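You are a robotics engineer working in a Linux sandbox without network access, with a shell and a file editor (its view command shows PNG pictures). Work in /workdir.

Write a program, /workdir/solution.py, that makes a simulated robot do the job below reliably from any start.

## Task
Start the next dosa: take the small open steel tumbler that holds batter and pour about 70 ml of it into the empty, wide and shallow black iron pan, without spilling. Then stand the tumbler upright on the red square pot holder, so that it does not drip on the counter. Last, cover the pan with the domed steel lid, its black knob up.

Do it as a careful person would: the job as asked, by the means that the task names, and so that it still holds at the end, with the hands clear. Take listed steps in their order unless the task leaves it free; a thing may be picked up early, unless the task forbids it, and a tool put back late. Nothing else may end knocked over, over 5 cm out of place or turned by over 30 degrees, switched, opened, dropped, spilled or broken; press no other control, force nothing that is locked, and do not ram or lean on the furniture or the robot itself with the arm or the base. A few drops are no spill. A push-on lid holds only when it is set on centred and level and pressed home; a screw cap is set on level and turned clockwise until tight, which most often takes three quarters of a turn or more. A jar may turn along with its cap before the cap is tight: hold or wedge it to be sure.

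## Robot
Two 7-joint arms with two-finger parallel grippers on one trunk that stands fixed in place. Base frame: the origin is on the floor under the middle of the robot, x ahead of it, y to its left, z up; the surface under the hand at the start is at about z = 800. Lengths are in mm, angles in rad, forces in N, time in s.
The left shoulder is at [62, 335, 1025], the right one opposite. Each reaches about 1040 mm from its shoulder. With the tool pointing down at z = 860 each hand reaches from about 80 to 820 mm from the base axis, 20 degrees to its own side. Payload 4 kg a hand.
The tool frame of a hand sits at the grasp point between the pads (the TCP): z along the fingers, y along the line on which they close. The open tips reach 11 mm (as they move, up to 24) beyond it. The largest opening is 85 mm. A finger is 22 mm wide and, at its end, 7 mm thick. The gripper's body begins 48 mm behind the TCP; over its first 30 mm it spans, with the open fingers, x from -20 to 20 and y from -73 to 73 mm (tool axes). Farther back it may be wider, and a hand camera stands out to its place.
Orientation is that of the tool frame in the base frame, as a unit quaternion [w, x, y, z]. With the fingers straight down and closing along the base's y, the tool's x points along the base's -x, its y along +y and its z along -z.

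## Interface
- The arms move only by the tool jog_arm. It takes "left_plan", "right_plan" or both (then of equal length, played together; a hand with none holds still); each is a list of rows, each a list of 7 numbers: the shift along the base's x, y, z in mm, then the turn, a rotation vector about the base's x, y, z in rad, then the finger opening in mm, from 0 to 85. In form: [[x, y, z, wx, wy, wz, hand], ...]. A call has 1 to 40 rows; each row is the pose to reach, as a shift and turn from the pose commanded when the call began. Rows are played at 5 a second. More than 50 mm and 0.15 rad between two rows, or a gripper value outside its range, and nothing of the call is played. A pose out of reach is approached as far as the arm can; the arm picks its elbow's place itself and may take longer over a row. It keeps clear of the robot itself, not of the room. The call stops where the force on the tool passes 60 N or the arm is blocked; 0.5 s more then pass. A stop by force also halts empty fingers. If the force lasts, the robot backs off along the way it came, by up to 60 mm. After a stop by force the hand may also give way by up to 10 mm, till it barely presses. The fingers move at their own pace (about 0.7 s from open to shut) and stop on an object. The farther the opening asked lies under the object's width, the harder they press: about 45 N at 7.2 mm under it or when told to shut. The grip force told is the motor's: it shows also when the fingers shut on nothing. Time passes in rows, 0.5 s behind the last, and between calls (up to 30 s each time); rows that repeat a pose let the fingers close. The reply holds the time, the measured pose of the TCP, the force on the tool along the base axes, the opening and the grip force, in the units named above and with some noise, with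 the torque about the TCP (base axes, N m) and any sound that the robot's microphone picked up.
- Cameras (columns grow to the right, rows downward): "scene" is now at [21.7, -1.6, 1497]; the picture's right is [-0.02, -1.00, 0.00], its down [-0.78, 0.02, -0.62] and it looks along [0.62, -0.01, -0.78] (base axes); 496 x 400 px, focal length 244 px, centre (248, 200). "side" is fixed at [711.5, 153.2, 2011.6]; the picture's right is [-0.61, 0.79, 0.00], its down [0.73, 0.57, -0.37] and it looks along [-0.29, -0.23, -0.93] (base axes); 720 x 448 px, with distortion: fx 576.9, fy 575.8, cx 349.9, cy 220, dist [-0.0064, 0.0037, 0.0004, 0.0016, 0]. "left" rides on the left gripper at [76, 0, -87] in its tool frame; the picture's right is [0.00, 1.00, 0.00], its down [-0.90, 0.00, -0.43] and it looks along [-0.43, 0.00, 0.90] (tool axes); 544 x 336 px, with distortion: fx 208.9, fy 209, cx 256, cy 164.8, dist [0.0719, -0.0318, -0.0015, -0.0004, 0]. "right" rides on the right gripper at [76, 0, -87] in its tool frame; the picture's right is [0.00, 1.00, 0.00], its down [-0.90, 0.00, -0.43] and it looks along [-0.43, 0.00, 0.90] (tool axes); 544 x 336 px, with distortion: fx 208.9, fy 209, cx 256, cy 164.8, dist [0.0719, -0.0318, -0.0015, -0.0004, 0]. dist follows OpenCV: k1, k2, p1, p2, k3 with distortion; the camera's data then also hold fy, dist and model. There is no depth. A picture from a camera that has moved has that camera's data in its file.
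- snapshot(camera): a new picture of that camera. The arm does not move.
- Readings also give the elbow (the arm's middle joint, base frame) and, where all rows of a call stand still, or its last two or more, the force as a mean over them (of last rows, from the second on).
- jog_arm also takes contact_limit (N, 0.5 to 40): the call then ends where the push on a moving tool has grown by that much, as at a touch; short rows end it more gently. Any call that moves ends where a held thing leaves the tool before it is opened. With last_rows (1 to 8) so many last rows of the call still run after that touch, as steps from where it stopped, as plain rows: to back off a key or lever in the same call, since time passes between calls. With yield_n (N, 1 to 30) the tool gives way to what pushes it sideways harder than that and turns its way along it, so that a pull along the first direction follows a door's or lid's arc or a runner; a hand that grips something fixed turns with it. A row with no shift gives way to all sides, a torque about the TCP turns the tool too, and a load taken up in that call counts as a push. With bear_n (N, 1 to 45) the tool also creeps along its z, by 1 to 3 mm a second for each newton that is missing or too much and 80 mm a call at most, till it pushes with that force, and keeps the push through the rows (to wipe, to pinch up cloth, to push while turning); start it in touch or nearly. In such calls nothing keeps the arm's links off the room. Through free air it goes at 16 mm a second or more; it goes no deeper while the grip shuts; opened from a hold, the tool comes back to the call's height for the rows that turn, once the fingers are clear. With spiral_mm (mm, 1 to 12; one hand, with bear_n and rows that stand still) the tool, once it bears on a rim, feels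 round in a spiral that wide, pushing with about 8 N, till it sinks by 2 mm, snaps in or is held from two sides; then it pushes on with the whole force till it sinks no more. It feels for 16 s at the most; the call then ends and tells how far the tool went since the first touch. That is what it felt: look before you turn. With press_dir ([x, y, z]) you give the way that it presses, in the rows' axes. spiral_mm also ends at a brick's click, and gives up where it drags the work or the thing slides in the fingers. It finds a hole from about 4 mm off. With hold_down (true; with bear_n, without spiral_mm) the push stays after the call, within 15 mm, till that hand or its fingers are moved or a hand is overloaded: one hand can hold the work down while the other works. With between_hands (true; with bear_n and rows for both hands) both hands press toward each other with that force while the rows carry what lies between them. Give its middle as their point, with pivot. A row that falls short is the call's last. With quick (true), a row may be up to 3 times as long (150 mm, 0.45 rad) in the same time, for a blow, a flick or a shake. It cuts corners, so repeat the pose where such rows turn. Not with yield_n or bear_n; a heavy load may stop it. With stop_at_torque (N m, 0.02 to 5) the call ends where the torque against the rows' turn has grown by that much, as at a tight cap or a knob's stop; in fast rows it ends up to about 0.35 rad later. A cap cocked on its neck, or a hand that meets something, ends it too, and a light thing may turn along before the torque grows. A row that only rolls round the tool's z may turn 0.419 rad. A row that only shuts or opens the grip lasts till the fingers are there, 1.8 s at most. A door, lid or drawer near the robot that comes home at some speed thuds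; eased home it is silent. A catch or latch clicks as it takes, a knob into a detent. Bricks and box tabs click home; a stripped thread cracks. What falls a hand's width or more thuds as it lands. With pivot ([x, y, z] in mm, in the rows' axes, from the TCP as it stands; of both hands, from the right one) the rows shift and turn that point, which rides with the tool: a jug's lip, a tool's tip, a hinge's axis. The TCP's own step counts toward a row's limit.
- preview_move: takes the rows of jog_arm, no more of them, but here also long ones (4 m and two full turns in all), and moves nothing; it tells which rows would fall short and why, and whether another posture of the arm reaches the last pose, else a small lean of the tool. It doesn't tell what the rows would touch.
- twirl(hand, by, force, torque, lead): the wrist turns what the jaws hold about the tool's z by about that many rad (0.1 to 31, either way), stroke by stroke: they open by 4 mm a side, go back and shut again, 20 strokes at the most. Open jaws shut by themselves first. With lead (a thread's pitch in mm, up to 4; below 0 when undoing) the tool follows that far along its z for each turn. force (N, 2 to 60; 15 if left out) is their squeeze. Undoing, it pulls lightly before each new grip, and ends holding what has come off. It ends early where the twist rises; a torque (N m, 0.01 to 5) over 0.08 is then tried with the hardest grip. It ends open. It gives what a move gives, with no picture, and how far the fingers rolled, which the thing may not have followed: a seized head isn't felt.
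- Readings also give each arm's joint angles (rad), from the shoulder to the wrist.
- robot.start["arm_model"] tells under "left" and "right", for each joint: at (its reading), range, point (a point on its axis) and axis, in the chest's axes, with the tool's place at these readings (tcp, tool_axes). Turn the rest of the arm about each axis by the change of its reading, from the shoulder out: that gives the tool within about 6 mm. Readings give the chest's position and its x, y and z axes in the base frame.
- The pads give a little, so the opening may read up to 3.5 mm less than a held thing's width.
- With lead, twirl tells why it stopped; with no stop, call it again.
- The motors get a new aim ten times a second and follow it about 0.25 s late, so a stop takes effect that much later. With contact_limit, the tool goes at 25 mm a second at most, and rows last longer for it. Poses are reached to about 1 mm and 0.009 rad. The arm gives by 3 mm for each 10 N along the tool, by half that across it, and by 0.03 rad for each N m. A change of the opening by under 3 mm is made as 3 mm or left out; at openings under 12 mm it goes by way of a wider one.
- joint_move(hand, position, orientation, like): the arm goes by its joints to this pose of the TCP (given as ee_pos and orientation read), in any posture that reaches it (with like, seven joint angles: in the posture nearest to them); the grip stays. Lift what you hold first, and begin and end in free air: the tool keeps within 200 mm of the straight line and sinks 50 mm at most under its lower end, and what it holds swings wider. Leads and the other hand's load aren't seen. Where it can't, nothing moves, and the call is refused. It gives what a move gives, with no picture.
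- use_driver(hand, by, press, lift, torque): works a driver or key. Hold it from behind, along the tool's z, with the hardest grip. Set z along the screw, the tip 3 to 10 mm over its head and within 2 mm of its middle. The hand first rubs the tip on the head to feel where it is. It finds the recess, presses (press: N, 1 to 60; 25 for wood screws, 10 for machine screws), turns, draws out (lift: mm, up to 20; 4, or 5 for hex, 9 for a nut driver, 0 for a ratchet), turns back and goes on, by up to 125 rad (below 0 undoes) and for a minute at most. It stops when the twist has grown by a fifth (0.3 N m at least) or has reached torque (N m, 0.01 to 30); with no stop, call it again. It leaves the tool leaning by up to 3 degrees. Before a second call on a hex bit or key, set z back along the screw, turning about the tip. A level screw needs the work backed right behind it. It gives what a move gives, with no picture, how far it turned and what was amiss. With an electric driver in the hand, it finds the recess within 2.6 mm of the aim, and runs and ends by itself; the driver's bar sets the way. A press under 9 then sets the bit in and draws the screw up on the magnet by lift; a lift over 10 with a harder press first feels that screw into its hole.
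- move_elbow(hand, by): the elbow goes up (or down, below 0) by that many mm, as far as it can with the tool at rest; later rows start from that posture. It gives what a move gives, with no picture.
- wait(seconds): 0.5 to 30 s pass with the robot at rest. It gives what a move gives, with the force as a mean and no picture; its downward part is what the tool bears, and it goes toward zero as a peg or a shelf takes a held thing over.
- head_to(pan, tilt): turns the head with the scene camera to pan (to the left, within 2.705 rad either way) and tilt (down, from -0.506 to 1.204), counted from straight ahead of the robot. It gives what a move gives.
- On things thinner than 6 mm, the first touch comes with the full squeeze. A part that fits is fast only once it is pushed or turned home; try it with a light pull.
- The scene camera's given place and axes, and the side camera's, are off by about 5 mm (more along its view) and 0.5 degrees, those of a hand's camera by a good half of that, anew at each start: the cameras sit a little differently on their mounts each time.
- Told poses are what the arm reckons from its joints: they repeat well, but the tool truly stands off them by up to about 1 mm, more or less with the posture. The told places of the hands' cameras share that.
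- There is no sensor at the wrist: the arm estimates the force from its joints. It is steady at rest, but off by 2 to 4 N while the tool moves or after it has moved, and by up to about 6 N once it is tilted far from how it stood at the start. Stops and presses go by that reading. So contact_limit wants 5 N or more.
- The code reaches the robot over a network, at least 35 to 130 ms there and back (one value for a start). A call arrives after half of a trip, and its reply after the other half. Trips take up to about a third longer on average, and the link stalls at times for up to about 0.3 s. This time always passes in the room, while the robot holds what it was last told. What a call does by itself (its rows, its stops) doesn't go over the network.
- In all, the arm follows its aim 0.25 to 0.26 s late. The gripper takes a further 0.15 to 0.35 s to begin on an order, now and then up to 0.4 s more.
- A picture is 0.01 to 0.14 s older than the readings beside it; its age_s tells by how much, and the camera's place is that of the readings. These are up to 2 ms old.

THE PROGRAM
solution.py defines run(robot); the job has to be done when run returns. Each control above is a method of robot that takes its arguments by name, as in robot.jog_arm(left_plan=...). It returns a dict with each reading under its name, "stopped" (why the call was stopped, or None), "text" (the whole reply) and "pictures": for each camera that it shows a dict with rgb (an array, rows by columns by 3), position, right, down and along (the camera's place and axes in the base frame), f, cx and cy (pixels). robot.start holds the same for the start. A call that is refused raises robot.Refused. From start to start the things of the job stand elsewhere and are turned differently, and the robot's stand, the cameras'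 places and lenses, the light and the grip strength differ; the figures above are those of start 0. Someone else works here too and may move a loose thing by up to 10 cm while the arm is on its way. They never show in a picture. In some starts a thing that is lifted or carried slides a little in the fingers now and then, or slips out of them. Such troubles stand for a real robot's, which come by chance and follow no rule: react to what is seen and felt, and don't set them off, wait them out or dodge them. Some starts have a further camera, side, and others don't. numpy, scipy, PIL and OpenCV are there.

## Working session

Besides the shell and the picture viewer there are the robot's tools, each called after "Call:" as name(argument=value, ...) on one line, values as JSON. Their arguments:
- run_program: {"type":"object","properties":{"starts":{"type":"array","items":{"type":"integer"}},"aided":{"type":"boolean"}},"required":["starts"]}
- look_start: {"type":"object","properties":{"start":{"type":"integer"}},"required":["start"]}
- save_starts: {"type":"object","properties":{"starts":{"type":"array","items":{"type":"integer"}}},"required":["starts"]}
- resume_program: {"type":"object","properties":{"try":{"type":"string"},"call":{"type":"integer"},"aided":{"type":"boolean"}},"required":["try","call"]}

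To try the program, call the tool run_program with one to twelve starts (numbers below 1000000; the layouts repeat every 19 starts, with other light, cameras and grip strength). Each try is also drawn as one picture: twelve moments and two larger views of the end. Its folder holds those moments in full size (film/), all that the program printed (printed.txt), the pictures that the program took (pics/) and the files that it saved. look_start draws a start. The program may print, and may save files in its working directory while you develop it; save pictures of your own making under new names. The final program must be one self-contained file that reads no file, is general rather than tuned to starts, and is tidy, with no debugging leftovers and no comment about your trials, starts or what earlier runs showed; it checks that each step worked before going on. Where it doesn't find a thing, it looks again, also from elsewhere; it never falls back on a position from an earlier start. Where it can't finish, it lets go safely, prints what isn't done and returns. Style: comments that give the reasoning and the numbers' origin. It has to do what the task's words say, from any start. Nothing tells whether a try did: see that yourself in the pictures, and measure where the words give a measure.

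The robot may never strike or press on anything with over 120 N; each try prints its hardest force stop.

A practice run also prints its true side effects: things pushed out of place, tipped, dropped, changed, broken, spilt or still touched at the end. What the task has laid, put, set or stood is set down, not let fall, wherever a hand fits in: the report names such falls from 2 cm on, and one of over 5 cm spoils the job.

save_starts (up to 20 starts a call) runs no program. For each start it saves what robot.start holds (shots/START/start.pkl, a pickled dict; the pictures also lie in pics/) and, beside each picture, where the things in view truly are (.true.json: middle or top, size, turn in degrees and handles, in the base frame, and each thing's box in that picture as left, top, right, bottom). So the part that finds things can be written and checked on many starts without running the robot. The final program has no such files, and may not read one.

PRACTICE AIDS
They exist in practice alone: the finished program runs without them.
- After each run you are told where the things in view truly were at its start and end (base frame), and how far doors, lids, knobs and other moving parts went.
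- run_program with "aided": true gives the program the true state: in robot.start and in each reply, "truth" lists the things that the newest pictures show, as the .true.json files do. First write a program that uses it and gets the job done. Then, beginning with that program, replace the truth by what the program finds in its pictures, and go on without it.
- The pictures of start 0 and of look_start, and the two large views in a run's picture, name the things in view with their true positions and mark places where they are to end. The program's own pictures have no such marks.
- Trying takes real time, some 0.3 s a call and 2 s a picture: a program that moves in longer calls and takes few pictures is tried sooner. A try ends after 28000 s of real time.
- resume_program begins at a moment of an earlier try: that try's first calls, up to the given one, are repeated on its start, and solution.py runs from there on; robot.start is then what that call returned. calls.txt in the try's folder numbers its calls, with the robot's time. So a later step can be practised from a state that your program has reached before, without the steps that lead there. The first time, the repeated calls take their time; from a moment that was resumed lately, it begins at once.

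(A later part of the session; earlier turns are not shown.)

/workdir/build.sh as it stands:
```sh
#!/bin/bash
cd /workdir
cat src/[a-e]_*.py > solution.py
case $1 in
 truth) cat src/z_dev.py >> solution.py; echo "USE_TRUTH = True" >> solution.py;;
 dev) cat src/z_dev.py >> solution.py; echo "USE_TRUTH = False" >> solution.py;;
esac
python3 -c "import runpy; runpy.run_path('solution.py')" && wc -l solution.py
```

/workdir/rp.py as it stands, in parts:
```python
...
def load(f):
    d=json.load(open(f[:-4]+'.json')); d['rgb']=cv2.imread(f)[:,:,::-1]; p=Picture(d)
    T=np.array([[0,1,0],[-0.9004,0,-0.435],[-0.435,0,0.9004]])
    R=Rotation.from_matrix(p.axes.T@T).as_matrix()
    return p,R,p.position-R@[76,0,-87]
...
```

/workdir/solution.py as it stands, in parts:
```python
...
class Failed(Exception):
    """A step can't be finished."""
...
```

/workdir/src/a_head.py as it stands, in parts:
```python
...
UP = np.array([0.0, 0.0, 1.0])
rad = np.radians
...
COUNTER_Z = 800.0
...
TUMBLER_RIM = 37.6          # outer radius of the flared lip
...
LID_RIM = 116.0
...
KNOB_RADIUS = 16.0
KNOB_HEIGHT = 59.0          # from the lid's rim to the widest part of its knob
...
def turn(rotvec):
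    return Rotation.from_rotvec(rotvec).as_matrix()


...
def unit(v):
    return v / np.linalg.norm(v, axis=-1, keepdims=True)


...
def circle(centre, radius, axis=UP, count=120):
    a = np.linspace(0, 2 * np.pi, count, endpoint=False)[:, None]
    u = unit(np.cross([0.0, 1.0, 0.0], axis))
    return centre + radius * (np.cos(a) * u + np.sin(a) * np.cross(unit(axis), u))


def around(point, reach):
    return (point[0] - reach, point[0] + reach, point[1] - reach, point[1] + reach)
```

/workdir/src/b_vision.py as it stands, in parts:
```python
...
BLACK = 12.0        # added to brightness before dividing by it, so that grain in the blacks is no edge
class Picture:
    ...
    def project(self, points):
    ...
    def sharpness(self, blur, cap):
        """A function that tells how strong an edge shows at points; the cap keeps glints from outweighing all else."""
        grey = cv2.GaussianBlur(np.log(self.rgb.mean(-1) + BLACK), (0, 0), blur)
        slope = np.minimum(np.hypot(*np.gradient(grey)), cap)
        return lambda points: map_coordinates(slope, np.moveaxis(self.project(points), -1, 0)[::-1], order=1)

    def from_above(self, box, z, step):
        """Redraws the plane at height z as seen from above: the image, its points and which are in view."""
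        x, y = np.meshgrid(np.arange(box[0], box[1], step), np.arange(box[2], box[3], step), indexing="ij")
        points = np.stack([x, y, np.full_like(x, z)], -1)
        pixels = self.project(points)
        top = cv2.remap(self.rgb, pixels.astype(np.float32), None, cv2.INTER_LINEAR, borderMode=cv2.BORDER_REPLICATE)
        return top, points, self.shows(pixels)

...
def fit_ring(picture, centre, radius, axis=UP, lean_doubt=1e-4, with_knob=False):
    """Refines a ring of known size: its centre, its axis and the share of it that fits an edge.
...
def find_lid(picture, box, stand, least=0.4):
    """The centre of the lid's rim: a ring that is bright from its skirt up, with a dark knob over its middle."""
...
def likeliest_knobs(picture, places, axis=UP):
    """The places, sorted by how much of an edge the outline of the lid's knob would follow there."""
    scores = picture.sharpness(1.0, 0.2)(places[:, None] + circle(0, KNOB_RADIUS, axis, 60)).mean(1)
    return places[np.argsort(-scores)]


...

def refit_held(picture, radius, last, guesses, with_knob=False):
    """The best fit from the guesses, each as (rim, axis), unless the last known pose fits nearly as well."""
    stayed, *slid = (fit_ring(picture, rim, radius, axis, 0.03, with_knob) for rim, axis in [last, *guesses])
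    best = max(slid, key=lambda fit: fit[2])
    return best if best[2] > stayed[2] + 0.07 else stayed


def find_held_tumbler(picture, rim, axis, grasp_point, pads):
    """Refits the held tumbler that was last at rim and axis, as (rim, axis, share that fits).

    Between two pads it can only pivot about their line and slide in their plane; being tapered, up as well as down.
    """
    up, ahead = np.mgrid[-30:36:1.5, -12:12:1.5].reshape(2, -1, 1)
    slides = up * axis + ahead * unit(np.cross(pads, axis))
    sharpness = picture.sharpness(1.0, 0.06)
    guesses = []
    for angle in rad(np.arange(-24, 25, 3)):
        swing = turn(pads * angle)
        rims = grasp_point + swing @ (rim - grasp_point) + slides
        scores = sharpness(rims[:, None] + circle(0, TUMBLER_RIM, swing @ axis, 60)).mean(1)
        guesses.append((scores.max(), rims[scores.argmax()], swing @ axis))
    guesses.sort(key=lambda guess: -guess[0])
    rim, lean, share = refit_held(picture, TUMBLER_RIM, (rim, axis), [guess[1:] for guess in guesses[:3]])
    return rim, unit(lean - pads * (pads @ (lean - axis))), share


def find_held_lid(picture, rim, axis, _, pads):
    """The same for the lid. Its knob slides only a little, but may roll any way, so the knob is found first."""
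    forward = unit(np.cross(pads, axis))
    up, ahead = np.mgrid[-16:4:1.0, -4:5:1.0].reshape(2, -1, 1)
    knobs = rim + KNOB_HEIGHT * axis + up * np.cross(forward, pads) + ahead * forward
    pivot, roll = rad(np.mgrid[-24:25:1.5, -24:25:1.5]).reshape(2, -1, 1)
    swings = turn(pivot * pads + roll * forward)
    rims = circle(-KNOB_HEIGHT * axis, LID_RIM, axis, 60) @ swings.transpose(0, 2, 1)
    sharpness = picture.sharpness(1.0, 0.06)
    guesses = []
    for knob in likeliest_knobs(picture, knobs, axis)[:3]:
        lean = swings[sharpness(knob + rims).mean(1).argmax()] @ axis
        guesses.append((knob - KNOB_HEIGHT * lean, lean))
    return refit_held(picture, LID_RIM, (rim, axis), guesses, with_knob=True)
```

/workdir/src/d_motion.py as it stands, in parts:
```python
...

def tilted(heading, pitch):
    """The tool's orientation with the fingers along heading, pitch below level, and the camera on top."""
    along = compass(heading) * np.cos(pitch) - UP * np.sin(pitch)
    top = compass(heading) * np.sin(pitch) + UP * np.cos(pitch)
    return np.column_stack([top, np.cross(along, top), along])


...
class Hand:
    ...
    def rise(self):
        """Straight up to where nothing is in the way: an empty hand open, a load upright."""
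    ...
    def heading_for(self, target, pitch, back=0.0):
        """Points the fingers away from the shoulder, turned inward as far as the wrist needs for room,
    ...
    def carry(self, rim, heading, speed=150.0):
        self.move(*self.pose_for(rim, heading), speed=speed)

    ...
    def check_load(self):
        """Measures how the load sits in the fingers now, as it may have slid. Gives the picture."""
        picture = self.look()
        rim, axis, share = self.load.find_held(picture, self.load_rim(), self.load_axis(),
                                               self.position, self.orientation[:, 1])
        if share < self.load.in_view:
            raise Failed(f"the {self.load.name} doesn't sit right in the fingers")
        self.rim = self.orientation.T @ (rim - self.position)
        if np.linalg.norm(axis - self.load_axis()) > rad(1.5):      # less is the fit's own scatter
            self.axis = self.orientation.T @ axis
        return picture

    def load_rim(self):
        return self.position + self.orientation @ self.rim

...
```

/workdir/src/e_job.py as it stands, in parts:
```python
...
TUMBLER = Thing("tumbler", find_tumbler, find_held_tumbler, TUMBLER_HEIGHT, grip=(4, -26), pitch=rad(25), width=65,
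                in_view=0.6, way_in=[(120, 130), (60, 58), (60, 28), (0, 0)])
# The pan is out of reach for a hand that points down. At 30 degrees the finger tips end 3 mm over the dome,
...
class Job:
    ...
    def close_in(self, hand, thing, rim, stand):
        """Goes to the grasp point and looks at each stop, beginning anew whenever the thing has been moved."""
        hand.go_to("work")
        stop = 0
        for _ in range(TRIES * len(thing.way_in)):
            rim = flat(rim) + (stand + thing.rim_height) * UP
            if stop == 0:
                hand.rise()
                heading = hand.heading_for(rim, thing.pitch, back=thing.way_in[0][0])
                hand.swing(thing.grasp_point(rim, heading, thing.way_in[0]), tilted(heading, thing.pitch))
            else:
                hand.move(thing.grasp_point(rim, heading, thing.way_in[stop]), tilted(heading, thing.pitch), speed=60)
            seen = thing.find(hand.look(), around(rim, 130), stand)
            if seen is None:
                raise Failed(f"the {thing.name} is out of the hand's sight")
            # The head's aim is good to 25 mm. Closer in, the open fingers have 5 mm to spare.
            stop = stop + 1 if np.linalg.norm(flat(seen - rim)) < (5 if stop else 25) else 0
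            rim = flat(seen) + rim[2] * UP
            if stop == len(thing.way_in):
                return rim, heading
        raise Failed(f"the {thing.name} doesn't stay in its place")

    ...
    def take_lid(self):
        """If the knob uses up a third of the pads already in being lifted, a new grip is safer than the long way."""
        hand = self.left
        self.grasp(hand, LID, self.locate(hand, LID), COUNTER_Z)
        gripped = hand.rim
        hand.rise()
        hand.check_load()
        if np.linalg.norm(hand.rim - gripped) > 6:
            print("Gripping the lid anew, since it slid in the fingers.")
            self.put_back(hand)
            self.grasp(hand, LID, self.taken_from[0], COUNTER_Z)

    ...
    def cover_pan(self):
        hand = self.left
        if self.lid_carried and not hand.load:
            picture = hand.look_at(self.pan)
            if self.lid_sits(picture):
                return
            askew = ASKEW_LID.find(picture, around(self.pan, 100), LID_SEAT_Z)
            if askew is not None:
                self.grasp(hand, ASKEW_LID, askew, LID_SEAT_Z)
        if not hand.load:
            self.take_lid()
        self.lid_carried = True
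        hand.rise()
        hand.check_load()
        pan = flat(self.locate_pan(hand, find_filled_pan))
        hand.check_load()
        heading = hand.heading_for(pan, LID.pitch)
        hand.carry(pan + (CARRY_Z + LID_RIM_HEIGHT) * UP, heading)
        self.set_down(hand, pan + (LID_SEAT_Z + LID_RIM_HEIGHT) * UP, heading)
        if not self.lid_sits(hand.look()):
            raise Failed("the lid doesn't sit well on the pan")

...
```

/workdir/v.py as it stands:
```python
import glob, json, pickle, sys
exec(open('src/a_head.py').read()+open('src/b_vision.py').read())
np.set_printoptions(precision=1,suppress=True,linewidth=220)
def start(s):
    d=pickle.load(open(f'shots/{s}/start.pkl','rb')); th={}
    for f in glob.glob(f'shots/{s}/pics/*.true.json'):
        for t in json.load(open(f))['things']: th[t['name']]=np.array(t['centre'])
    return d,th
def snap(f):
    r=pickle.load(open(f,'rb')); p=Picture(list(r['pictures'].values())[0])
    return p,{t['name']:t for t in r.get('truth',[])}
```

```bash
cd /workdir && python3 - <<'E'
s=open('src/b_vision.py').read()
s=s.replace('''    def from_above(self, box, z, step):''','''    def alignment(self):
        """A function that tells how well closed outlines run along edges. Edges that cross them count against them,
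        so that clutter scores nothing."""
        gy, gx = np.gradient(cv2.GaussianBlur(np.log(self.rgb.mean(-1) + BLACK), (0, 0), 1.0))
        edge = (gx + 1j * gy) ** 2
        edge /= np.abs(edge) + 0.015 ** 2

        def score(outlines):
            x, y = np.moveaxis(self.project(outlines), -1, 0)
            way = np.angle(np.roll(x + 1j * y, -1, -1) - np.roll(x + 1j * y, 1, -1))
            return -np.mean(np.real(map_coordinates(edge, [y, x], order=1) * np.exp(-2j * way)), -1)
        return score

    def from_above(self, box, z, step):''')
s=s.replace('''    sharpness = picture.sharpness(1.0, 0.06)
    guesses = []
    for angle in''','''    alignment = picture.alignment()
    guesses = []
    for angle in''')
s=s.replace('''scores = sharpness(rims[:, None] + circle(0, TUMBLER_RIM, swing @ axis, 60)).mean(1)''','''scores = alignment(rims[:, None] + circle(0, TUMBLER_RIM, swing @ axis, 60))''')
s=s.replace("for guess in guesses[:3]])\n    return rim, unit","for guess in guesses[:5]])\n    return rim, unit")
open('src/b_vision.py','w').write(s)
E
cat > mklid.py <<'E'
# collect held-lid pictures with their chained fit
from rp import *
from multiprocessing import Pool
def one(run):
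    out=[]; rim=None; prev=None
    for f in sorted(glob.glob(run+'/pics/*_left.png'))[1:]:
        p,R,P=load(f)
        same=prev is not None and np.linalg.norm(P-prev)<3 and P[2]<890; prev=P
        if same:
            g=P+R[:,2]*[1,1,0]/np.linalg.norm(R[:2,2])*12; g[2]=802
            c=find_lid(p,around(g,30),COUNTER_Z)
            if c is None: c=g
            rim,ax=R.T@(c-P),R.T@UP; continue
        if rim is None: continue
        c,a,sh=find_held_lid(p,P+R@rim,R@ax,P,R[:,1])
        out.append((f,R.T@(c-P),R.T@a,sh,P))
        if sh<0.35: continue
        rim=R.T@(c-P); ax=R.T@a
    return out
if __name__=='__main__':
    runs=sorted(glob.glob('runs/025_*')+glob.glob('runs/03[012]_*'))
    with Pool(2) as pool: D=sum(pool.map(one,runs),[])
    pickle.dump(D,open('heldlid.pkl','wb')); print(len(D))
    sh=np.array([d[3] for d in D]); print(np.percentile(sh,[0,1,5,25,50,75])*100)
    for f,r,a,sh,P in D:
        if 0.3<sh<0.5: print(f[5:],r,P.round(),'%.2f'%sh)
E
time OMP_NUM_THREADS=1 python3 mklid.py | tail -70
```

```text
319
[23.5 24.4 27.9 52.9 58.1 61.4]
025_start101/pics/138_left.png [-46.4  -1.6  41. ] [ 731.  -26. 1165.] 0.33
025_start102/pics/139_left.png [-44.1  -1.5  38.5] [ 679.  -63. 1159.] 0.33
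025_start103/pics/140_left.png [-44.4   0.2  37.1] [ 729.  -67. 1158.] 0.34
025_start104/pics/138_left.png [-37.5  -0.1  36.4] [ 718.  -18. 1159.] 0.33
025_start107/pics/138_left.png [-54.9  -7.5  42.9] [ 672.   28. 1159.] 0.34
025_start109/pics/138_left.png [-51.3   9.2  55.1] [ 676.  -23. 1159.] 0.35
030_start110/pics/174_left.png [-42.4 -21.9  56.1] [320. -40. 998.] 0.31
030_start111/pics/132_left.png [-46.7 -18.4  48.8] [ 252. -240.  998.] 0.39
030_start111/pics/135_left.png [-42.4  -4.8  79.5] [ 275. -298.  906.] 0.40
030_start111/pics/137_left.png [-33.5 -19.8  81.4] [ 292. -345.  858.] 0.44
030_start111/pics/157_left.png [-44.3  -6.8  39.3] [ 674.  -17. 1164.] 0.31
030_start112/pics/140_left.png [-40.7  -0.6  32.8] [ 676.  -20. 1159.] 0.33
030_start115/pics/133_left.png [-46.3 -16.1  50.1] [337.  42. 998.] 0.36
030_start115/pics/135_left.png [-44.6 -15.8  49.7] [322. -18. 907.] 0.35
030_start115/pics/137_left.png [-47.2 -17.5  51.9] [313. -66. 858.] 0.36
030_start116/pics/140_left.png [-51.1   0.6  43.2] [ 679.  -65. 1162.] 0.32
030_start117/pics/137_left.png [-42.8  -3.5  37.2] [ 723.  -23. 1160.] 0.35
030_start119/pics/140_left.png [-45.4  -2.5  37.8] [ 724.   20. 1159.] 0.31
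031_start120/pics/255_left.png [-38.2 -15.5  56.5] [ 299. -187.  998.] 0.35
031_start120/pics/257_left.png [-46.4 -14.5  58.8] [ 329. -250.  906.] 0.44
031_start120/pics/259_left.png [-26.6 -21.9  72.3] [ 347. -293.  858.] 0.43
031_start120/pics/278_left.png [-49.3  -3.1  40.7] [ 729.  -25. 1165.] 0.33
031_start121/pics/139_left.png [-45.5  -1.3  40. ] [ 677.  -63. 1159.] 0.37
031_start122/pics/141_left.png [-37.    2.3  34.4] [ 725.  -67. 1161.] 0.31
031_start124/pics/139_left.png [-49.1   1.4  40.7] [ 677.  -21. 1159.] 0.32
031_start125/pics/126_left.png [-41.8  -2.6  36.6] [ 509.   80. 1092.] 0.49
031_start125/pics/138_left.png [-41.9  -2.1  36.6] [ 676.  -24. 1158.] 0.32
031_start126/pics/136_left.png [-30.5 -17.6  56.5] [357.  18. 997.] 0.40
031_start126/pics/138_left.png [-26.1  -5.9  83. ] [352. -53. 907.] 0.40
031_start126/pics/160_left.png [-55.8 -17.3  43.8] [ 673.   16. 1161.] 0.40
031_start127/pics/139_left.png [-45.2  -1.5  35.5] [ 676.  -24. 1159.] 0.32
031_start128/pics/179_left.png [-57.  -15.1  47.6] [ 676.  -14. 1168.] 0.35
032_start129/pics/136_left.png [-30.7 -12.9  61.1] [324. -34. 998.] 0.40
032_start129/pics/138_left.png [-12.8 -24.2  66.9] [ 314. -112.  906.] 0.38
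032_start129/pics/140_left.png [-12.9 -22.6  66.8] [ 308. -159.  858.] 0.40
032_start129/pics/160_left.png [-50.5   5.9  44.4] [ 681.  -24. 1166.] 0.30
032_start130/pics/142_left.png [-42.9   1.6  36.7] [ 674.  -18. 1159.] 0.32
032_start131/pics/179_left.png [-43.2   1.3  37.6] [393. -16. 906.] 0.30
032_start136/pics/218_left.png [-43.8  -2.5  38.9] [ 366. -128.  998.] 0.32
032_start136/pics/220_left.png [-42.9  -3.7  41.9] [ 387. -195.  906.] 0.37
032_start136/pics/235_left.png [-40.3 -11.9  52.3] [ 369. -121.  998.] 0.39
032_start136/pics/237_left.png [-21.7   0.9  66.6] [ 388. -189.  906.] 0.42
032_start136/pics/239_left.png [-22.    1.6  66.4] [ 400. -236.  858.] 0.40
032_start136/pics/249_left.png [-48.4   2.   61. ] [ 699.   -6. 1150.] 0.37
032_start136/pics/256_left.png [-27.5 -16.2  73.7] [ 370. -120.  998.] 0.45
032_start136/pics/258_left.png [-33.3  -4.1  72.8] [ 390. -187.  905.] 0.40
032_start136/pics/260_left.png [-35.   -4.2  74.6] [ 402. -233.  858.] 0.45
032_start136/pics/278_left.png [-50.7  -1.9  40.6] [ 369. -129.  998.] 0.39
032_start136/pics/281_left.png [-49.8  -2.1  39.6] [ 386. -185.  906.] 0.30
032_start136/pics/300_left.png [-44.6  -1.8  37.6] [ 725.  -22. 1159.] 0.32
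032_start138/pics/142_left.png [-42.9  -2.1  36.2] [ 721.   25. 1160.] 0.35
real	0m42.856s
user	1m12.606s
sys	0m1.780s
```

```bash
cd /workdir && cat > t48.py <<'E'
from rp import *
from multiprocessing import Pool
import time
def newlid(picture, rim, axis, _, pads, knobs_too=False):
    forward = unit(np.cross(pads, axis))
    up, ahead = np.mgrid[-16:4:1.0, -4:5:1.0].reshape(2, -1, 1)
    knobs = rim + KNOB_HEIGHT * axis + up * np.cross(forward, pads) + ahead * forward
    pivot, roll = rad(np.mgrid[-24:25:1.5, -24:25:1.5]).reshape(2, -1, 1)
    swings = turn(pivot * pads + roll * forward)
    rims = circle(-KNOB_HEIGHT * axis, LID_RIM, axis, 60) @ swings.transpose(0, 2, 1)
    al = picture.alignment()
    guesses = []
    best = knobs[np.argsort(-al(knobs[:,None]+circle(0,KNOB_RADIUS,axis,60)))] if knobs_too else likeliest_knobs(picture, knobs, axis)
    for knob in best[:3]:
        lean = swings[al(knob + rims).argmax()] @ axis
        guesses.append((knob - KNOB_HEIGHT * lean, lean))
    return refit_held(picture, LID_RIM, (rim, axis), guesses, with_knob=True)
M={'old':find_held_lid,'rim':newlid,'both':lambda *a:newlid(*a,knobs_too=True)}
D=[d for d in pickle.load(open('heldlid.pkl','rb')) if d[3]>0.47]
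def one(kj):
    k,j=kj
    f,r,a,sh,_=D[k]; p,R,P=load(f); rng=np.random.default_rng(1000*k+j)
    knob=r+KNOB_HEIGHT*a+a*rng.uniform(0,10)+rng.normal(size=3)*.4
    a0=turn(rad(np.array([0,rng.uniform(-12,12),0])+np.cross([0,1,0],a)*rng.uniform(-6,6)))@a
    r0=knob-KNOB_HEIGHT*a0
    row=[]
    for m in M.values():
        t=time.time(); c,ax,s=m(p,P+R@r0,R@a0,P,R[:,1])
        row.append((np.linalg.norm(R.T@(c-P)-r),s,time.time()-t))
    return row
if __name__=='__main__':
    J=[(k,j) for k in range(len(D)) for j in range(3)]
    with Pool(2) as pool: Rr=np.array(pool.map(one,J))
    for i,m in enumerate(M):
        e,s,t=Rr[:,i].T
        print(m,'wrong',(e>2).sum(),'of',e.size,'t %.2f'%t.mean(),[(D[J[k][0]][0][14:26],round(float(e[k]),1),round(float(s[k]),2),round(float(D[J[k][0]][3]),2)) for k in np.where(e>2)[0]][:25])
E
time OMP_NUM_THREADS=1 timeout 570 python3 t48.py
```

```text
old wrong 188 of 747 t 0.26 [('100/pics/125', 5.7, 0.37, 0.62), ('100/pics/130', 9.0, 0.4, 0.66), ('100/pics/134', 3.7, 0.46, 0.61), ('101/pics/127', 31.3, 0.43, 0.56), ('101/pics/127', 35.0, 0.45, 0.56), ('101/pics/127', 31.5, 0.46, 0.56), ('101/pics/134', 13.3, 0.49, 0.6), ('101/pics/134', 5.8, 0.48, 0.6), ('102/pics/127', 9.4, 0.41, 0.6), ('102/pics/127', 9.5, 0.48, 0.6), ('102/pics/127', 5.9, 0.41, 0.6), ('102/pics/128', 4.4, 0.42, 0.59), ('103/pics/126', 37.4, 0.49, 0.59), ('103/pics/128', 8.1, 0.4, 0.57), ('103/pics/129', 33.5, 0.4, 0.55), ('103/pics/129', 5.3, 0.4, 0.55), ('104/pics/122', 2.2, 0.41, 0.6), ('104/pics/124', 10.7, 0.38, 0.61), ('104/pics/127', 11.5, 0.36, 0.6), ('104/pics/127', 34.2, 0.4, 0.6), ('105/pics/122', 6.3, 0.45, 0.6), ('105/pics/124', 3.6, 0.46, 0.6), ('105/pics/127', 30.9, 0.35, 0.55), ('105/pics/133', 8.4, 0.44, 0.65), ('106/pics/118', 2.6, 0.57, 0.57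)]
rim wrong 132 of 747 t 0.26 [('100/pics/125', 5.7, 0.37, 0.62), ('100/pics/128', 7.5, 0.36, 0.56), ('100/pics/130', 12.9, 0.4, 0.66), ('100/pics/134', 5.9, 0.51, 0.61), ('101/pics/127', 3.3, 0.39, 0.56), ('101/pics/128', 13.0, 0.34, 0.56), ('101/pics/134', 12.2, 0.4, 0.6), ('101/pics/134', 5.8, 0.48, 0.6), ('102/pics/127', 11.9, 0.4, 0.6), ('102/pics/127', 9.5, 0.48, 0.6), ('103/pics/128', 8.1, 0.4, 0.57), ('103/pics/129', 5.4, 0.4, 0.55), ('104/pics/122', 2.2, 0.41, 0.6), ('104/pics/124', 10.7, 0.38, 0.61), ('104/pics/130', 7.6, 0.4, 0.67), ('105/pics/122', 6.3, 0.46, 0.6), ('105/pics/124', 3.6, 0.46, 0.6), ('105/pics/126', 4.2, 0.39, 0.54), ('105/pics/133', 4.0, 0.44, 0.65), ('106/pics/122', 5.0, 0.42, 0.56), ('106/pics/122', 12.9, 0.35, 0.56), ('107/pics/122', 6.5, 0.43, 0.64), ('107/pics/127', 7.8, 0.34, 0.57), ('107/pics/127', 12.9, 0.38, 0.57), ('107/pics/133', 9.4, 0.43, 0.65)]
both wrong 149 of 747 t 0.27 [('100/pics/128', 7.5, 0.36, 0.56), ('100/pics/130', 12.9, 0.4, 0.66), ('100/pics/134', 3.9, 0.52, 0.61), ('101/pics/134', 2.5, 0.4, 0.6), ('102/pics/127', 9.3, 0.43, 0.6), ('102/pics/127', 9.5, 0.48, 0.6), ('102/pics/134', 4.0, 0.43, 0.6), ('102/pics/134', 3.2, 0.37, 0.6), ('103/pics/128', 7.7, 0.44, 0.57), ('103/pics/129', 5.3, 0.49, 0.55), ('103/pics/129', 4.6, 0.44, 0.55), ('104/pics/124', 10.7, 0.38, 0.61), ('105/pics/122', 3.5, 0.47, 0.6), ('105/pics/124', 3.9, 0.42, 0.6), ('105/pics/124', 3.6, 0.46, 0.6), ('105/pics/126', 6.5, 0.38, 0.54), ('105/pics/126', 8.0, 0.36, 0.54), ('105/pics/133', 4.0, 0.43, 0.65), ('106/pics/118', 2.6, 0.57, 0.57), ('106/pics/122', 5.0, 0.42, 0.56), ('106/pics/122', 14.4, 0.35, 0.56), ('106/pics/122', 12.9, 0.35, 0.56), ('107/pics/122', 6.5, 0.43, 0.64), ('107/pics/124', 7.9, 0.47, 0.63), ('107/pics/124', 6.4, 0.41, 0.63)]
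real	5m2.164s
user	9m36.978s
sys	0m14.658s
```

```bash
cd /workdir && cat > t49.py <<'E'
from t48 import *
pv=lambda a:np.degrees([np.arctan2(-a[2],a[0]),a[1]])-[30,0]
last=None
for f,r,a,sh,P in D:
    run=f.split('/')[1]; kn=r+KNOB_HEIGHT*a
    if last and last[0]==run and (np.linalg.norm(kn-last[1])>1.5 or np.abs(pv(a)-last[2]).max()>1.5): print(f[5:],'dknob',kn-last[1],'dlean',pv(a)-last[2],'%.2f'%sh)
    last=(run,kn,pv(a))
k=[i for i,d in enumerate(D) if '101/pics/127' in d[0] or '102/pics/127' in d[0] or '100/pics/130' in d[0] or '104/pics/124' in d[0]]
T=[]
for i in k:
    f,r,a,sh,_=D[i]; p,R,P=load(f)
    im=cv2.resize(cv2.imread(f),None,fx=1.3,fy=1.3)
    for q in p.project(np.vstack([circle(P+R@r,LID_RIM,R@a,90),circle(P+R@(r+KNOB_HEIGHT*a),KNOB_RADIUS,R@a,20)])): cv2.circle(im,tuple((1.3*q).astype(int)),1,(0,255,0),-1)
    T.append(im)
cv2.imwrite('viz/l.png',np.vstack([np.hstack(T[:2]),np.hstack(T[2:4])]))
E
python3 t49.py
```

```text
025_start101/pics/127_left.png dknob [-4.   0.7 -0.4] dlean [0.2 1.5] 0.56
025_start101/pics/130_left.png dknob [-1.7  0.2  0.2] dlean [0.2 2. ] 0.60
025_start105/pics/133_left.png dknob [0.2 0.  0. ] dlean [-1.6  0.1] 0.65
025_start106/pics/120_left.png dknob [-1.1  0.7 -2. ] dlean [0.8 0.3] 0.60
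025_start106/pics/122_left.png dknob [-2.6 -0.   0.4] dlean [ 0.2 -2.4] 0.56
025_start108/pics/151_left.png dknob [-4.1 -0.3 -0.7] dlean [-0.1  2.5] 0.56
030_start110/pics/183_left.png dknob [-3.8  3.6  5.2] dlean [-0.9  0.3] 0.53
030_start110/pics/185_left.png dknob [-1.7  1.1 -2.5] dlean [1.1 0.4] 0.53
030_start110/pics/187_left.png dknob [-4.8 -2.6  0.4] dlean [ 0.8 -2.3] 0.54
030_start110/pics/194_left.png dknob [-3.6  0.  -0.2] dlean [ 0.9 -4.5] 0.54
030_start111/pics/146_left.png dknob [-5.8  1.6 -0.4] dlean [0.9 5.7] 0.54
030_start113/pics/178_left.png dknob [-1.4 -0.2  0.3] dlean [ 0.1 -3.9] 0.61
030_start116/pics/128_left.png dknob [-2.4  0.1 -0.3] dlean [ 0.3 -0.3] 0.52
031_start120/pics/271_left.png dknob [-4.  -3.7  1.4] dlean [ 0.2 -3. ] 0.58
031_start120/pics/274_left.png dknob [-1.   3.2 -1.1] dlean [1.2 1.2] 0.59
031_start128/pics/168_left.png dknob [-6.5  0.4  1.8] dlean [0.4 0.8] 0.56
031_start128/pics/171_left.png dknob [-1.9 -0.6 -0.1] dlean [0.2 0.5] 0.62
032_start129/pics/152_left.png dknob [-7.9  0.2  0.2] dlean [ 1.6 -2.5] 0.55
032_start131/pics/189_left.png dknob [-4.  -0.2  0.6] dlean [ 0.3 -0.7] 0.56
032_start131/pics/193_left.png dknob [-3.2 -0.3  0.2] dlean [ 0.3 -2.2] 0.62
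032_start135/pics/128_left.png dknob [-5.1  0.1 -0.3] dlean [ 0.9 -1. ] 0.60
032_start135/pics/131_left.png dknob [-2.  -0.3  0. ] dlean [ 0.2 -3.3] 0.62
032_start135/pics/135_left.png dknob [-0.6 -0.1  0.2] dlean [ 0.6 -2.4] 0.63
032_start136/pics/244_left.png dknob [-8.8  2.2 -3.8] dlean [2.4 0.2] 0.56
032_start136/pics/264_left.png dknob [0.6 0.7 2.7] dlean [-1.  3.] 0.58
032_start136/pics/283_left.png dknob [ 6.   1.5 -2.6] dlean [-0.1 -0.7] 0.62
032_start136/pics/287_left.png dknob [-0.  -2.3  0.6] dlean [-0.1 -0. ] 0.61
```

View /workdir/viz/l.png

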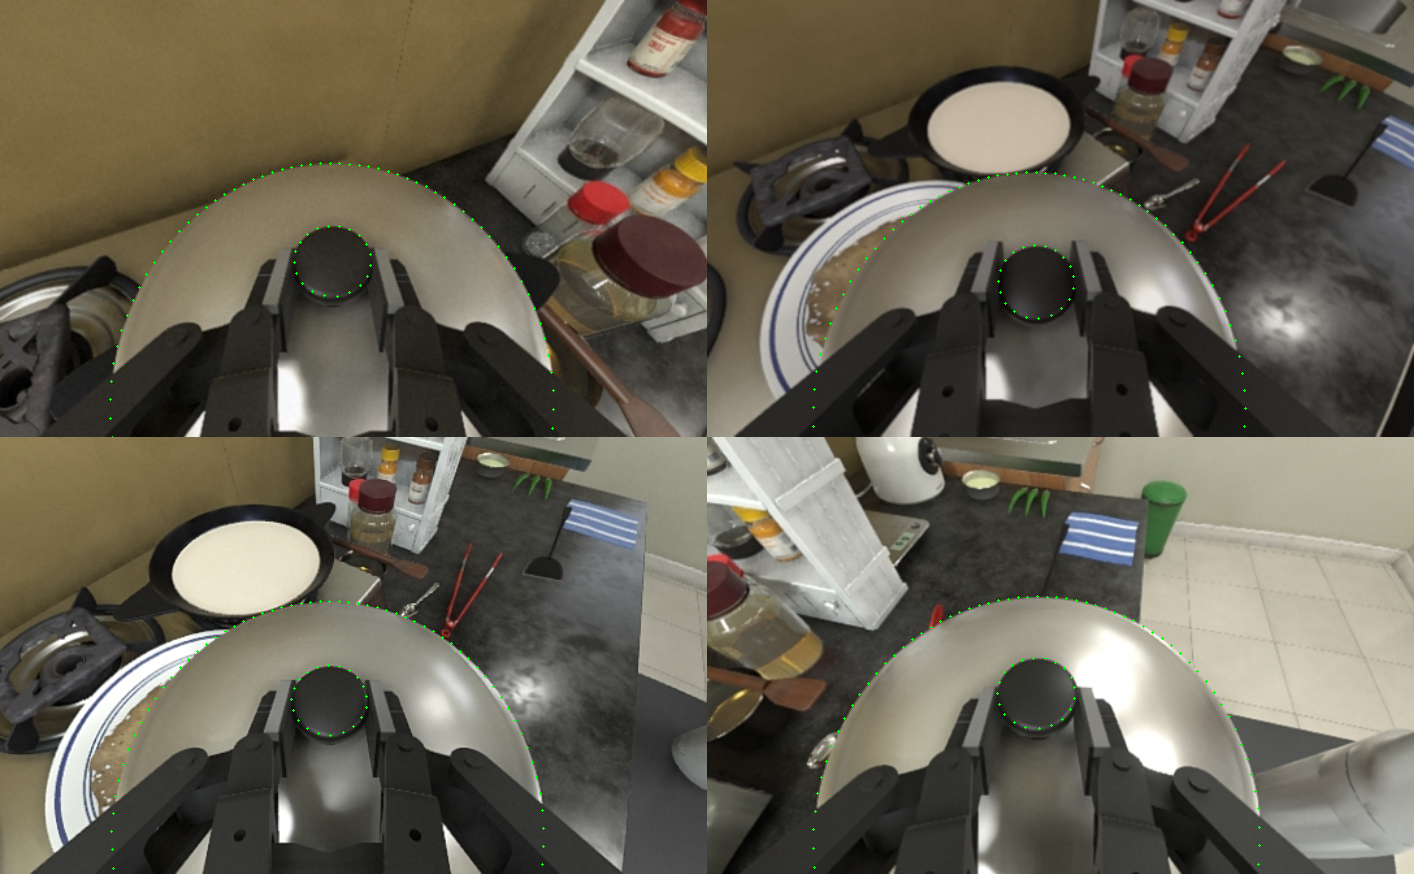

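```bash
cd /workdir && cat > t50.py <<'E'
from t48 import *
def alignment(self, blur, cap):
    gy, gx = np.gradient(cv2.GaussianBlur(np.log(self.rgb.mean(-1) + BLACK), (0, 0), blur))
    edge = (gx + 1j * gy) ** 2
    edge /= np.abs(edge) + cap ** 2
    def score(outlines):
        x, y = np.moveaxis(self.project(outlines), -1, 0)
        way = np.angle(np.gradient(x + 1j * y, axis=-1))
        return -np.mean(np.real(map_coordinates(edge, [y, x], order=1) * np.exp(-2j * way)), -1)
    return score
def joint(picture, rim, axis, _, pads, blur=1.5, cap=0.01, step=2.0, w=0.5, top=5, nk=12):
    forward = unit(np.cross(pads, axis))
    up, ahead = np.mgrid[-16:4:1.0, -4:5:1.0].reshape(2, -1, 1)
    knobs = rim + KNOB_HEIGHT * axis + up * np.cross(forward, pads) + ahead * forward
    pivot, roll = rad(np.mgrid[-24:25:step, -24:25:step]).reshape(2, -1, 1)
    swings = turn(pivot * pads + roll * forward)
    ring = circle(-KNOB_HEIGHT * axis, LID_RIM, axis, 60)
    ring = ring[np.argsort(np.arctan2(ring @ pads, (ring+KNOB_HEIGHT*axis) @ forward))][14:46]
    rims = ring @ swings.transpose(0, 2, 1)
    al = alignment(picture, blur, cap)
    ks = al(knobs[:, None] + circle(0, KNOB_RADIUS, axis, 40))
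    guesses = []
    for i in np.argsort(-ks)[:nk]:
        s = al(knobs[i] + rims)
        lean = swings[s.argmax()] @ axis
        guesses.append((s.max() + w * ks[i], knobs[i] - KNOB_HEIGHT * lean, lean))
    guesses.sort(key=lambda g: -g[0])
    return refit_held(picture, LID_RIM, (rim, axis), [g[1:] for g in guesses[:top]], with_knob=True)
M={'a':joint,'nk40':lambda *a:joint(*a,nk=40),'b1':lambda *a:joint(*a,nk=40,blur=1.0,cap=.015,step=1.5),'b2.5':lambda *a:joint(*a,nk=40,blur=2.5,cap=.006,step=3)}
def one(kj):
    k,j=kj
    f,r,a,sh,_=D[k]; p,R,P=load(f); rng=np.random.default_rng(1000*k+j)
    knob=r+KNOB_HEIGHT*a+a*rng.uniform(0,10)+rng.normal(size=3)*.4
    a0=turn(rad(np.array([0,rng.uniform(-12,12),0])+np.cross([0,1,0],a)*rng.uniform(-6,6)))@a
    r0=knob-KNOB_HEIGHT*a0
    row=[]
    for m in M.values():
        t=time.time(); c,ax,s=m(p,P+R@r0,R@a0,P,R[:,1])
        row.append((np.linalg.norm(R.T@(c-P)-r),s,time.time()-t))
    return row
def bench(M_,J):
    global M; M=M_
    with Pool(2) as pool: Rr=np.array(pool.map(one,J))
    for i,m in enumerate(M):
        e,s,t=Rr[:,i].T
        print(m,'wrong',(e>2).sum(),'>4:',(e>4).sum(),'of',e.size,'t %.2f'%t.mean(),[(D[J[k][0]][0][14:26],round(float(e[k]),1),round(float(s[k]),2),round(float(D[J[k][0]][3]),2)) for k in np.where(e>2)[0]][:6])
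if __name__=='__main__':
    f,r,a,sh,_=D[3]; p,R,P=load(f); print(R.T@np.cross(R[:,1],R@a))
    bench(M,[(k,0) for k in range(len(D))])
E
time OMP_NUM_THREADS=1 timeout 570 python3 t50.py
```

```text
[-0.5  0.  -0.9]
a wrong 154 >4: 147 of 249 t 0.40 [('100/pics/127', 8.4, 0.28, 0.57), ('100/pics/128', 19.6, 0.29, 0.56), ('100/pics/130', 4.0, 0.32, 0.66), ('101/pics/124', 3.7, 0.26, 0.59), ('101/pics/127', 8.5, 0.3, 0.56), ('101/pics/130', 9.8, 0.24, 0.6)]
nk40 wrong 150 >4: 143 of 249 t 0.47 [('100/pics/127', 8.4, 0.28, 0.57), ('100/pics/128', 19.6, 0.29, 0.56), ('100/pics/130', 4.0, 0.32, 0.66), ('101/pics/124', 3.7, 0.26, 0.59), ('101/pics/127', 8.5, 0.3, 0.56), ('101/pics/130', 9.8, 0.24, 0.6)]
b1 wrong 115 >4: 112 of 249 t 0.53 [('100/pics/127', 8.4, 0.28, 0.57), ('100/pics/128', 11.6, 0.21, 0.56), ('100/pics/130', 5.5, 0.36, 0.66), ('101/pics/127', 8.5, 0.3, 0.56), ('101/pics/130', 9.8, 0.24, 0.6), ('101/pics/134', 12.9, 0.46, 0.6)]
b2.5 wrong 193 >4: 177 of 249 t 0.42 [('100/pics/123', 6.6, 0.38, 0.62), ('100/pics/127', 8.4, 0.28, 0.57), ('100/pics/128', 19.6, 0.29, 0.56), ('100/pics/130', 14.7, 0.35, 0.66), ('101/pics/122', 9.4, 0.32, 0.58), ('101/pics/124', 3.7, 0.26, 0.59)]
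real	3m52.428s
user	7m29.675s
sys	0m1.555s
```

```bash
cd /workdir && sed -i 's/(ring+KNOB_HEIGHT\*axis) @ forward/(ring+KNOB_HEIGHT*axis) @ -forward/' t50.py && time OMP_NUM_THREADS=1 timeout 570 python3 t50.py
```

```text
[-0.5  0.  -0.9]
a wrong 18 >4: 10 of 249 t 0.40 [('100/pics/127', 4.5, 0.45, 0.57), ('102/pics/127', 6.0, 0.45, 0.6), ('103/pics/135', 5.1, 0.54, 0.61), ('109/pics/129', 4.8, 0.44, 0.66), ('109/pics/133', 9.1, 0.49, 0.65), ('110/pics/183', 2.6, 0.57, 0.53)]
nk40 wrong 14 >4: 7 of 249 t 0.46 [('100/pics/127', 4.5, 0.45, 0.57), ('102/pics/134', 5.2, 0.52, 0.6), ('103/pics/135', 5.1, 0.54, 0.61), ('109/pics/133', 9.1, 0.49, 0.65), ('110/pics/183', 2.7, 0.57, 0.53), ('110/pics/185', 2.0, 0.56, 0.53)]
b1 wrong 5 >4: 2 of 249 t 0.54 [('110/pics/183', 2.6, 0.57, 0.53), ('123/pics/135', 3.5, 0.45, 0.63), ('132/pics/135', 8.1, 0.46, 0.57), ('134/pics/140', 5.1, 0.51, 0.59), ('136/pics/222', 3.6, 0.62, 0.53)]
b2.5 wrong 31 >4: 20 of 249 t 0.42 [('100/pics/128', 4.1, 0.4, 0.56), ('105/pics/124', 7.0, 0.39, 0.6), ('105/pics/133', 5.4, 0.43, 0.65), ('107/pics/133', 4.3, 0.47, 0.65), ('108/pics/145', 2.4, 0.46, 0.54), ('110/pics/183', 2.6, 0.57, 0.53)]
real	3m53.495s
user	7m30.718s
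sys	0m1.639s
```

```bash
cd /workdir && cat > t51.py <<'E'
from t50 import *
b=dict(nk=40,blur=1.0,cap=.015,step=1.5)
bench({'b1':lambda *a:joint(*a,**b),'nk90':lambda *a:joint(*a,**{**b,'nk':90}),'w.2':lambda *a:joint(*a,**b,w=.2),'w0':lambda *a:joint(*a,**b,w=0),'s1':lambda *a:joint(*a,**{**b,'step':1.0}),'top8':lambda *a:joint(*a,**b,top=8)},[(k,1) for k in range(len(D))])
E
time OMP_NUM_THREADS=1 timeout 575 python3 t51.py
```

```text
b1 wrong 8 >4: 4 of 249 t 0.54 [('110/pics/183', 2.7, 0.57, 0.53), ('111/pics/152', 5.4, 0.53, 0.62), ('120/pics/271', 2.1, 0.64, 0.58), ('125/pics/126', 3.0, 0.47, 0.49), ('125/pics/133', 6.3, 0.53, 0.58), ('131/pics/196', 7.9, 0.47, 0.6)]
nk90 wrong 8 >4: 4 of 249 t 0.79 [('110/pics/183', 2.7, 0.57, 0.53), ('111/pics/152', 5.4, 0.53, 0.62), ('120/pics/271', 2.1, 0.64, 0.58), ('125/pics/126', 3.0, 0.47, 0.49), ('125/pics/133', 6.3, 0.53, 0.58), ('131/pics/196', 7.9, 0.47, 0.6)]
w.2 wrong 7 >4: 4 of 249 t 0.54 [('103/pics/128', 5.0, 0.51, 0.57), ('110/pics/183', 2.5, 0.58, 0.53), ('120/pics/271', 2.1, 0.64, 0.58), ('125/pics/133', 6.3, 0.53, 0.58), ('131/pics/196', 7.9, 0.47, 0.6), ('134/pics/140', 5.0, 0.51, 0.59)]
w0 wrong 6 >4: 2 of 249 t 0.54 [('110/pics/183', 2.5, 0.58, 0.53), ('120/pics/271', 2.1, 0.64, 0.58), ('131/pics/196', 7.9, 0.47, 0.6), ('134/pics/140', 5.0, 0.51, 0.59), ('136/pics/222', 3.6, 0.61, 0.53), ('139/pics/130', 2.4, 0.46, 0.53)]
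s1 wrong 9 >4: 5 of 249 t 0.87 [('110/pics/183', 2.7, 0.57, 0.53), ('112/pics/135', 6.3, 0.49, 0.61), ('114/pics/134', 5.6, 0.53, 0.62), ('120/pics/271', 2.3, 0.62, 0.58), ('125/pics/126', 3.0, 0.45, 0.49), ('125/pics/133', 6.1, 0.58, 0.58)]
top8 wrong 6 >4: 2 of 249 t 0.69 [('110/pics/183', 2.7, 0.57, 0.53), ('120/pics/271', 2.1, 0.64, 0.58), ('125/pics/126', 3.0, 0.47, 0.49), ('125/pics/133', 6.3, 0.53, 0.58), ('134/pics/140', 5.0, 0.51, 0.59), ('136/pics/222', 3.6, 0.61, 0.53)]
real	8m28.245s
user	15m55.392s
sys	0m24.933s
```

```bash
cd /workdir && python3 - <<'E'
s=open('src/b_vision.py').read()
i=s.index('def refit_held'); 
s=s[:i]+'''def refit_held(picture, radius, last, guesses, with_knob=False):
    """The best fit from the best guesses, each as (score, rim, axis), unless the last known pose fits nearly as well."""
    guesses = [guess[1:] for guess in sorted(guesses, key=lambda guess: -guess[0])[:6]]
    stayed, *slid = (fit_ring(picture, rim, radius, axis, 0.03, with_knob) for rim, axis in [last, *guesses])
    best = max(slid, key=lambda fit: fit[2])
    return best if best[2] > stayed[2] + 0.07 else stayed


def find_held_tumbler(picture, rim, axis, grasp_point, pads):
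    """Refits the held tumbler that was last at rim and axis, as (rim, axis, share that fits).

    Between two pads it can only pivot about their line and slide in their plane; being tapered, up as well as down.
    """
    up, ahead = np.mgrid[-30:36:1.5, -12:12:1.5].reshape(2, -1, 1)
    slides = up * axis + ahead * unit(np.cross(axis, pads))
    alignment = picture.alignment()
    guesses = []
    for angle in rad(np.arange(-24, 25, 3)):
        swing = turn(pads * angle)
        rims = grasp_point + swing @ (rim - grasp_point) + slides
        scores = alignment(rims[:, None] + circle(0, TUMBLER_RIM, swing @ axis, 60))
        guesses.append((scores.max(), rims[scores.argmax()], swing @ axis))
    rim, lean, share = refit_held(picture, TUMBLER_RIM, (rim, axis), guesses)
    return rim, unit(lean - pads * (pads @ (lean - axis))), share


def find_held_lid(picture, rim, axis, _, pads):
    """The same for the lid, whose knob slides only a little but may roll any way.

    The knob's outline narrows down where it is. The far half of the rim, which the hand doesn't hide, decides.
    """
    forward = unit(np.cross(axis, pads))
    up, ahead = np.mgrid[-16:4:1.0, -4:5:1.0].reshape(2, -1, 1)
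    knobs = rim + KNOB_HEIGHT * axis + up * np.cross(pads, forward) + ahead * forward
    pivot, roll = rad(np.mgrid[-24:25:1.5, -24:25:1.5]).reshape(2, -1, 1)
    swings = turn(pivot * pads + roll * forward)
    bearings = rad(np.arange(-93, 94, 6))[:, None]
    far_half = LID_RIM * (np.cos(bearings) * forward + np.sin(bearings) * np.cross(axis, forward))
    rims = (far_half - KNOB_HEIGHT * axis) @ swings.transpose(0, 2, 1)
    alignment = picture.alignment()
    guesses = []
    for knob in likeliest_knobs(picture, knobs, axis)[:40]:
        scores = alignment(knob + rims)
        lean = swings[scores.argmax()] @ axis
        guesses.append((scores.max(), knob - KNOB_HEIGHT * lean, lean))
    return refit_held(picture, LID_RIM, (rim, axis), guesses, with_knob=True)
'''
s=s.replace('''        """A function that tells how well closed outlines run along edges. Edges that cross them count against them,
        so that clutter scores nothing."""
''','''        """A function that tells how well outlines run along edges. Edges across them count against, so that clutter
        scores nothing. Angles are doubled, which makes light-on-dark and dark-on-light alike."""
''')
s=s.replace("way = np.angle(np.roll(x + 1j * y, -1, -1) - np.roll(x + 1j * y, 1, -1))","way = np.angle(np.gradient(x + 1j * y, axis=-1))")
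open('src/b_vision.py','w').write(s)
E
cat > t52.py <<'E'
from t50 import *
def alt(picture,*a):
    import t48,rp,v
    g=find_held_lid.__globals__; old=g['likeliest_knobs']
    g['likeliest_knobs']=lambda p,pl,ax=UP: pl[np.argsort(-p.alignment()(pl[:,None]+circle(0,KNOB_RADIUS,ax,60)))]
    try: return find_held_lid(picture,*a)
    finally: g['likeliest_knobs']=old
bench({'src':find_held_lid,'alignknob':alt},[(k,j) for k in range(len(D)) for j in (1,2)])
E
time OMP_NUM_THREADS=1 timeout 575 python3 t52.py
```

```text
src wrong 10 >4: 3 of 498 t 0.57 [('110/pics/183', 2.7, 0.57, 0.53), ('110/pics/183', 2.7, 0.57, 0.53), ('120/pics/271', 2.2, 0.62, 0.58), ('120/pics/271', 2.3, 0.62, 0.58), ('127/pics/125', 2.1, 0.46, 0.51), ('134/pics/140', 5.0, 0.51, 0.59)]
alignknob wrong 10 >4: 3 of 498 t 0.57 [('110/pics/183', 2.5, 0.58, 0.53), ('110/pics/183', 2.7, 0.57, 0.53), ('120/pics/271', 2.2, 0.62, 0.58), ('120/pics/271', 2.3, 0.62, 0.58), ('127/pics/125', 2.1, 0.46, 0.51), ('134/pics/140', 5.0, 0.51, 0.59)]
real	4m48.265s
user	9m24.344s
sys	0m2.157s
```

```bash
cd /workdir && python3 - <<'E'
s=open('src/d_motion.py').read()
s=s.replace('''def tilted(heading, pitch):''','''class Unseen(Failed):
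    """The load can't be made out in the hand's picture."""


def tilted(heading, pitch):''')
s=s.replace('''            raise Failed(f"the {self.load.name} doesn't sit right in the fingers")''','''            raise Unseen(f"the {self.load.name} can't be made out in the fingers")''')
s=s.replace('''    def load_rim(self):''','''    def lift(self):
        """Rises with the load and measures it; if that fails, again before other backgrounds, by turning inward."""
        self.rise()
        rim = self.load_rim()
        for inward in rad([15, 30]):
            try:
                return self.check_load()
            except Unseen:
                self.carry(rim, self.heading_for(rim, self.load.pitch) - self.side * inward)
        return self.check_load()

    def load_rim(self):''')
open('src/d_motion.py','w').write(s)
s=open('src/e_job.py').read()
s=s.replace('''            hand.rise()
        hand.check_load()

    def batter_left''','''        hand.lift()

    def batter_left''')
s=s.replace('''        gripped = hand.rim
        hand.rise()
        hand.check_load()
''','''        gripped = hand.rim
        hand.lift()
''')
s=s.replace('''        self.lid_carried = True
        hand.rise()
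        hand.check_load()
''','''        self.lid_carried = True
        hand.lift()
''')
s=s.replace("in_view=0.6, way_in","in_view=0.66, way_in")
open('src/e_job.py','w').write(s)
E
./build.sh && awk 'length>120' solution.py; diff old/final_v3.py solution.py | grep -c '^[<>]'; python3 drips.py viz/drips.png runs/032_*; OMP_NUM_THREADS=1 python3 rp2.py runs/032_start*
```

```text
1078 solution.py
    """The best fit from the best guesses, each as (score, rim, axis), unless the last known pose fits nearly as well."""
75
123 [(252, 105, 1), (247, 107, 1), (249, 106, 2), (245, 108, 1), (235, 117, 1), (234, 120, 2), (405, 134, 1), (11, 171, 2), (17, 170, 1), (485, 170, 1), (2, 187, 1), (278, 252, 1), (275, 260, 76), (492, 293, 6)]
129 [(253, 105, 15), (246, 109, 1), (244, 110, 1), (239, 114, 5), (426, 139, 1), (222, 251, 1), (216, 263, 132), (221, 270, 4)]
130 [(38, 197, 1), (486, 209, 2), (261, 269, 65)]
131 [(209, 274, 308), (189, 270, 1), (1, 298, 5)]
132 [(242, 152, 11), (346, 162, 1), (306, 177, 1), (221, 238, 1), (215, 241, 1), (212, 250, 125), (219, 244, 5), (224, 244, 2), (199, 248, 7), (200, 252, 3), (198, 254, 1), (201, 256, 10), (216, 255, 1), (333, 260, 9)]
133 [(41, 139, 2), (258, 217, 6), (240, 225, 3)]
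134 [(467, 7, 1), (240, 115, 1), (228, 245, 88), (237, 242, 1), (222, 245, 1), (236, 246, 6), (215, 250, 5), (229, 254, 1)]
135 [(304, 123, 72), (108, 135, 1), (118, 140, 1), (283, 255, 1), (277, 264, 59), (283, 259, 1), (285, 259, 2), (269, 268, 1)]
136 [(256, 148, 63), (280, 148, 1), (230, 193, 1), (235, 215, 1), (234, 222, 54), (229, 218, 2), (224, 224, 18)]
137 [(260, 156, 38), (278, 157, 1), (282, 156, 1), (28, 189, 1), (363, 219, 1), (262, 240, 10), (254, 243, 1)]
138 [(51, 129, 1), (247, 141, 1), (271, 140, 3), (208, 230, 172), (196, 225, 5), (201, 224, 2), (215, 233, 3), (214, 237, 1), (205, 241, 2), (211, 240, 2), (202, 242, 3), (206, 245, 11)]
139 [(472, 11, 1), (276, 144, 102), (255, 150, 1), (349, 246, 6), (271, 250, 1), (265, 259, 44), (271, 255, 1), (257, 264, 1), (259, 266, 1), (323, 290, 2)]
123 | g h21 115 | r h21 128/116 v0.60 | tilt 69.7 | r h21 53/54 v0.60 | tilt 72.0 | r h21 45/47 v0.60
129 | g h28 112 | r h28 109/112 v0.59 | tilt 70.8 | r h30 51/55 v0.68 | tilt 73.3 | r h30 40/45 v0.68
130 | g h24 112 | r h24 110/111 v0.60 | tilt 70.9 | r h24 49/48 v0.60 | tilt 73.2 | r h24 40/42 v0.60
131 | g h27 111 | r h17 109/112 v0.36 | g h27 110 | r h29 113/108 v0.53 | tilt 71.2 | r h33 46/50 v0.47 | tilt 73.8 | r h33 34/41 v0.48
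132 | g h24 116 | r h24 115/116 v0.62 | tilt 69.9 | r h24 56/56 v0.62 | tilt 72.6 | r h24 46/46 v0.62
133 | g h24 100 | r h23 98/103 v0.37 | g h23 101 | r h31 101/103 v0.46 | tilt 73.7 | r h34 43/46 v0.50 | tilt 77.3 | r h34 29/33 v0.50
134 | g h22 108 | r h23 106/108 v0.59 | tilt 71.8 | r h23 45/49 v0.59 | tilt 74.5 | r h23 36/38 v0.59
135 | g h24 127 | r h25 140/127 v0.60 | tilt 66.9 | r h24 64/64 v0.60 | tilt 68.6 | r h24 57/57 v0.60
136 | g h25 101 | r h17 98/105 v0.39 | g h24 101 | r h31 103/103 v0.42 | g h25 101 | r h27 102/101 v0.53 | tilt 73.7 | r h30 41/43 v0.56 | tilt 76.6 | r h29 29/33 v0.56
137 | g h22 126 | r h23 126/128 v0.60 | tilt 66.9 | r h22 63/66 v0.60 | tilt 69.3 | r h22 53/55 v0.60
138 | g h24 105 | r h24 104/106 v0.61 | tilt 72.4 | r h24 43/43 v0.61 | tilt 74.8 | r h24 34/36 v0.61
139 | g h25 126 | r h26 139/127 v0.59 | tilt 67.0 | r h26 63/65 v0.59 | tilt 68.8 | r h26 55/57 v0.59
```

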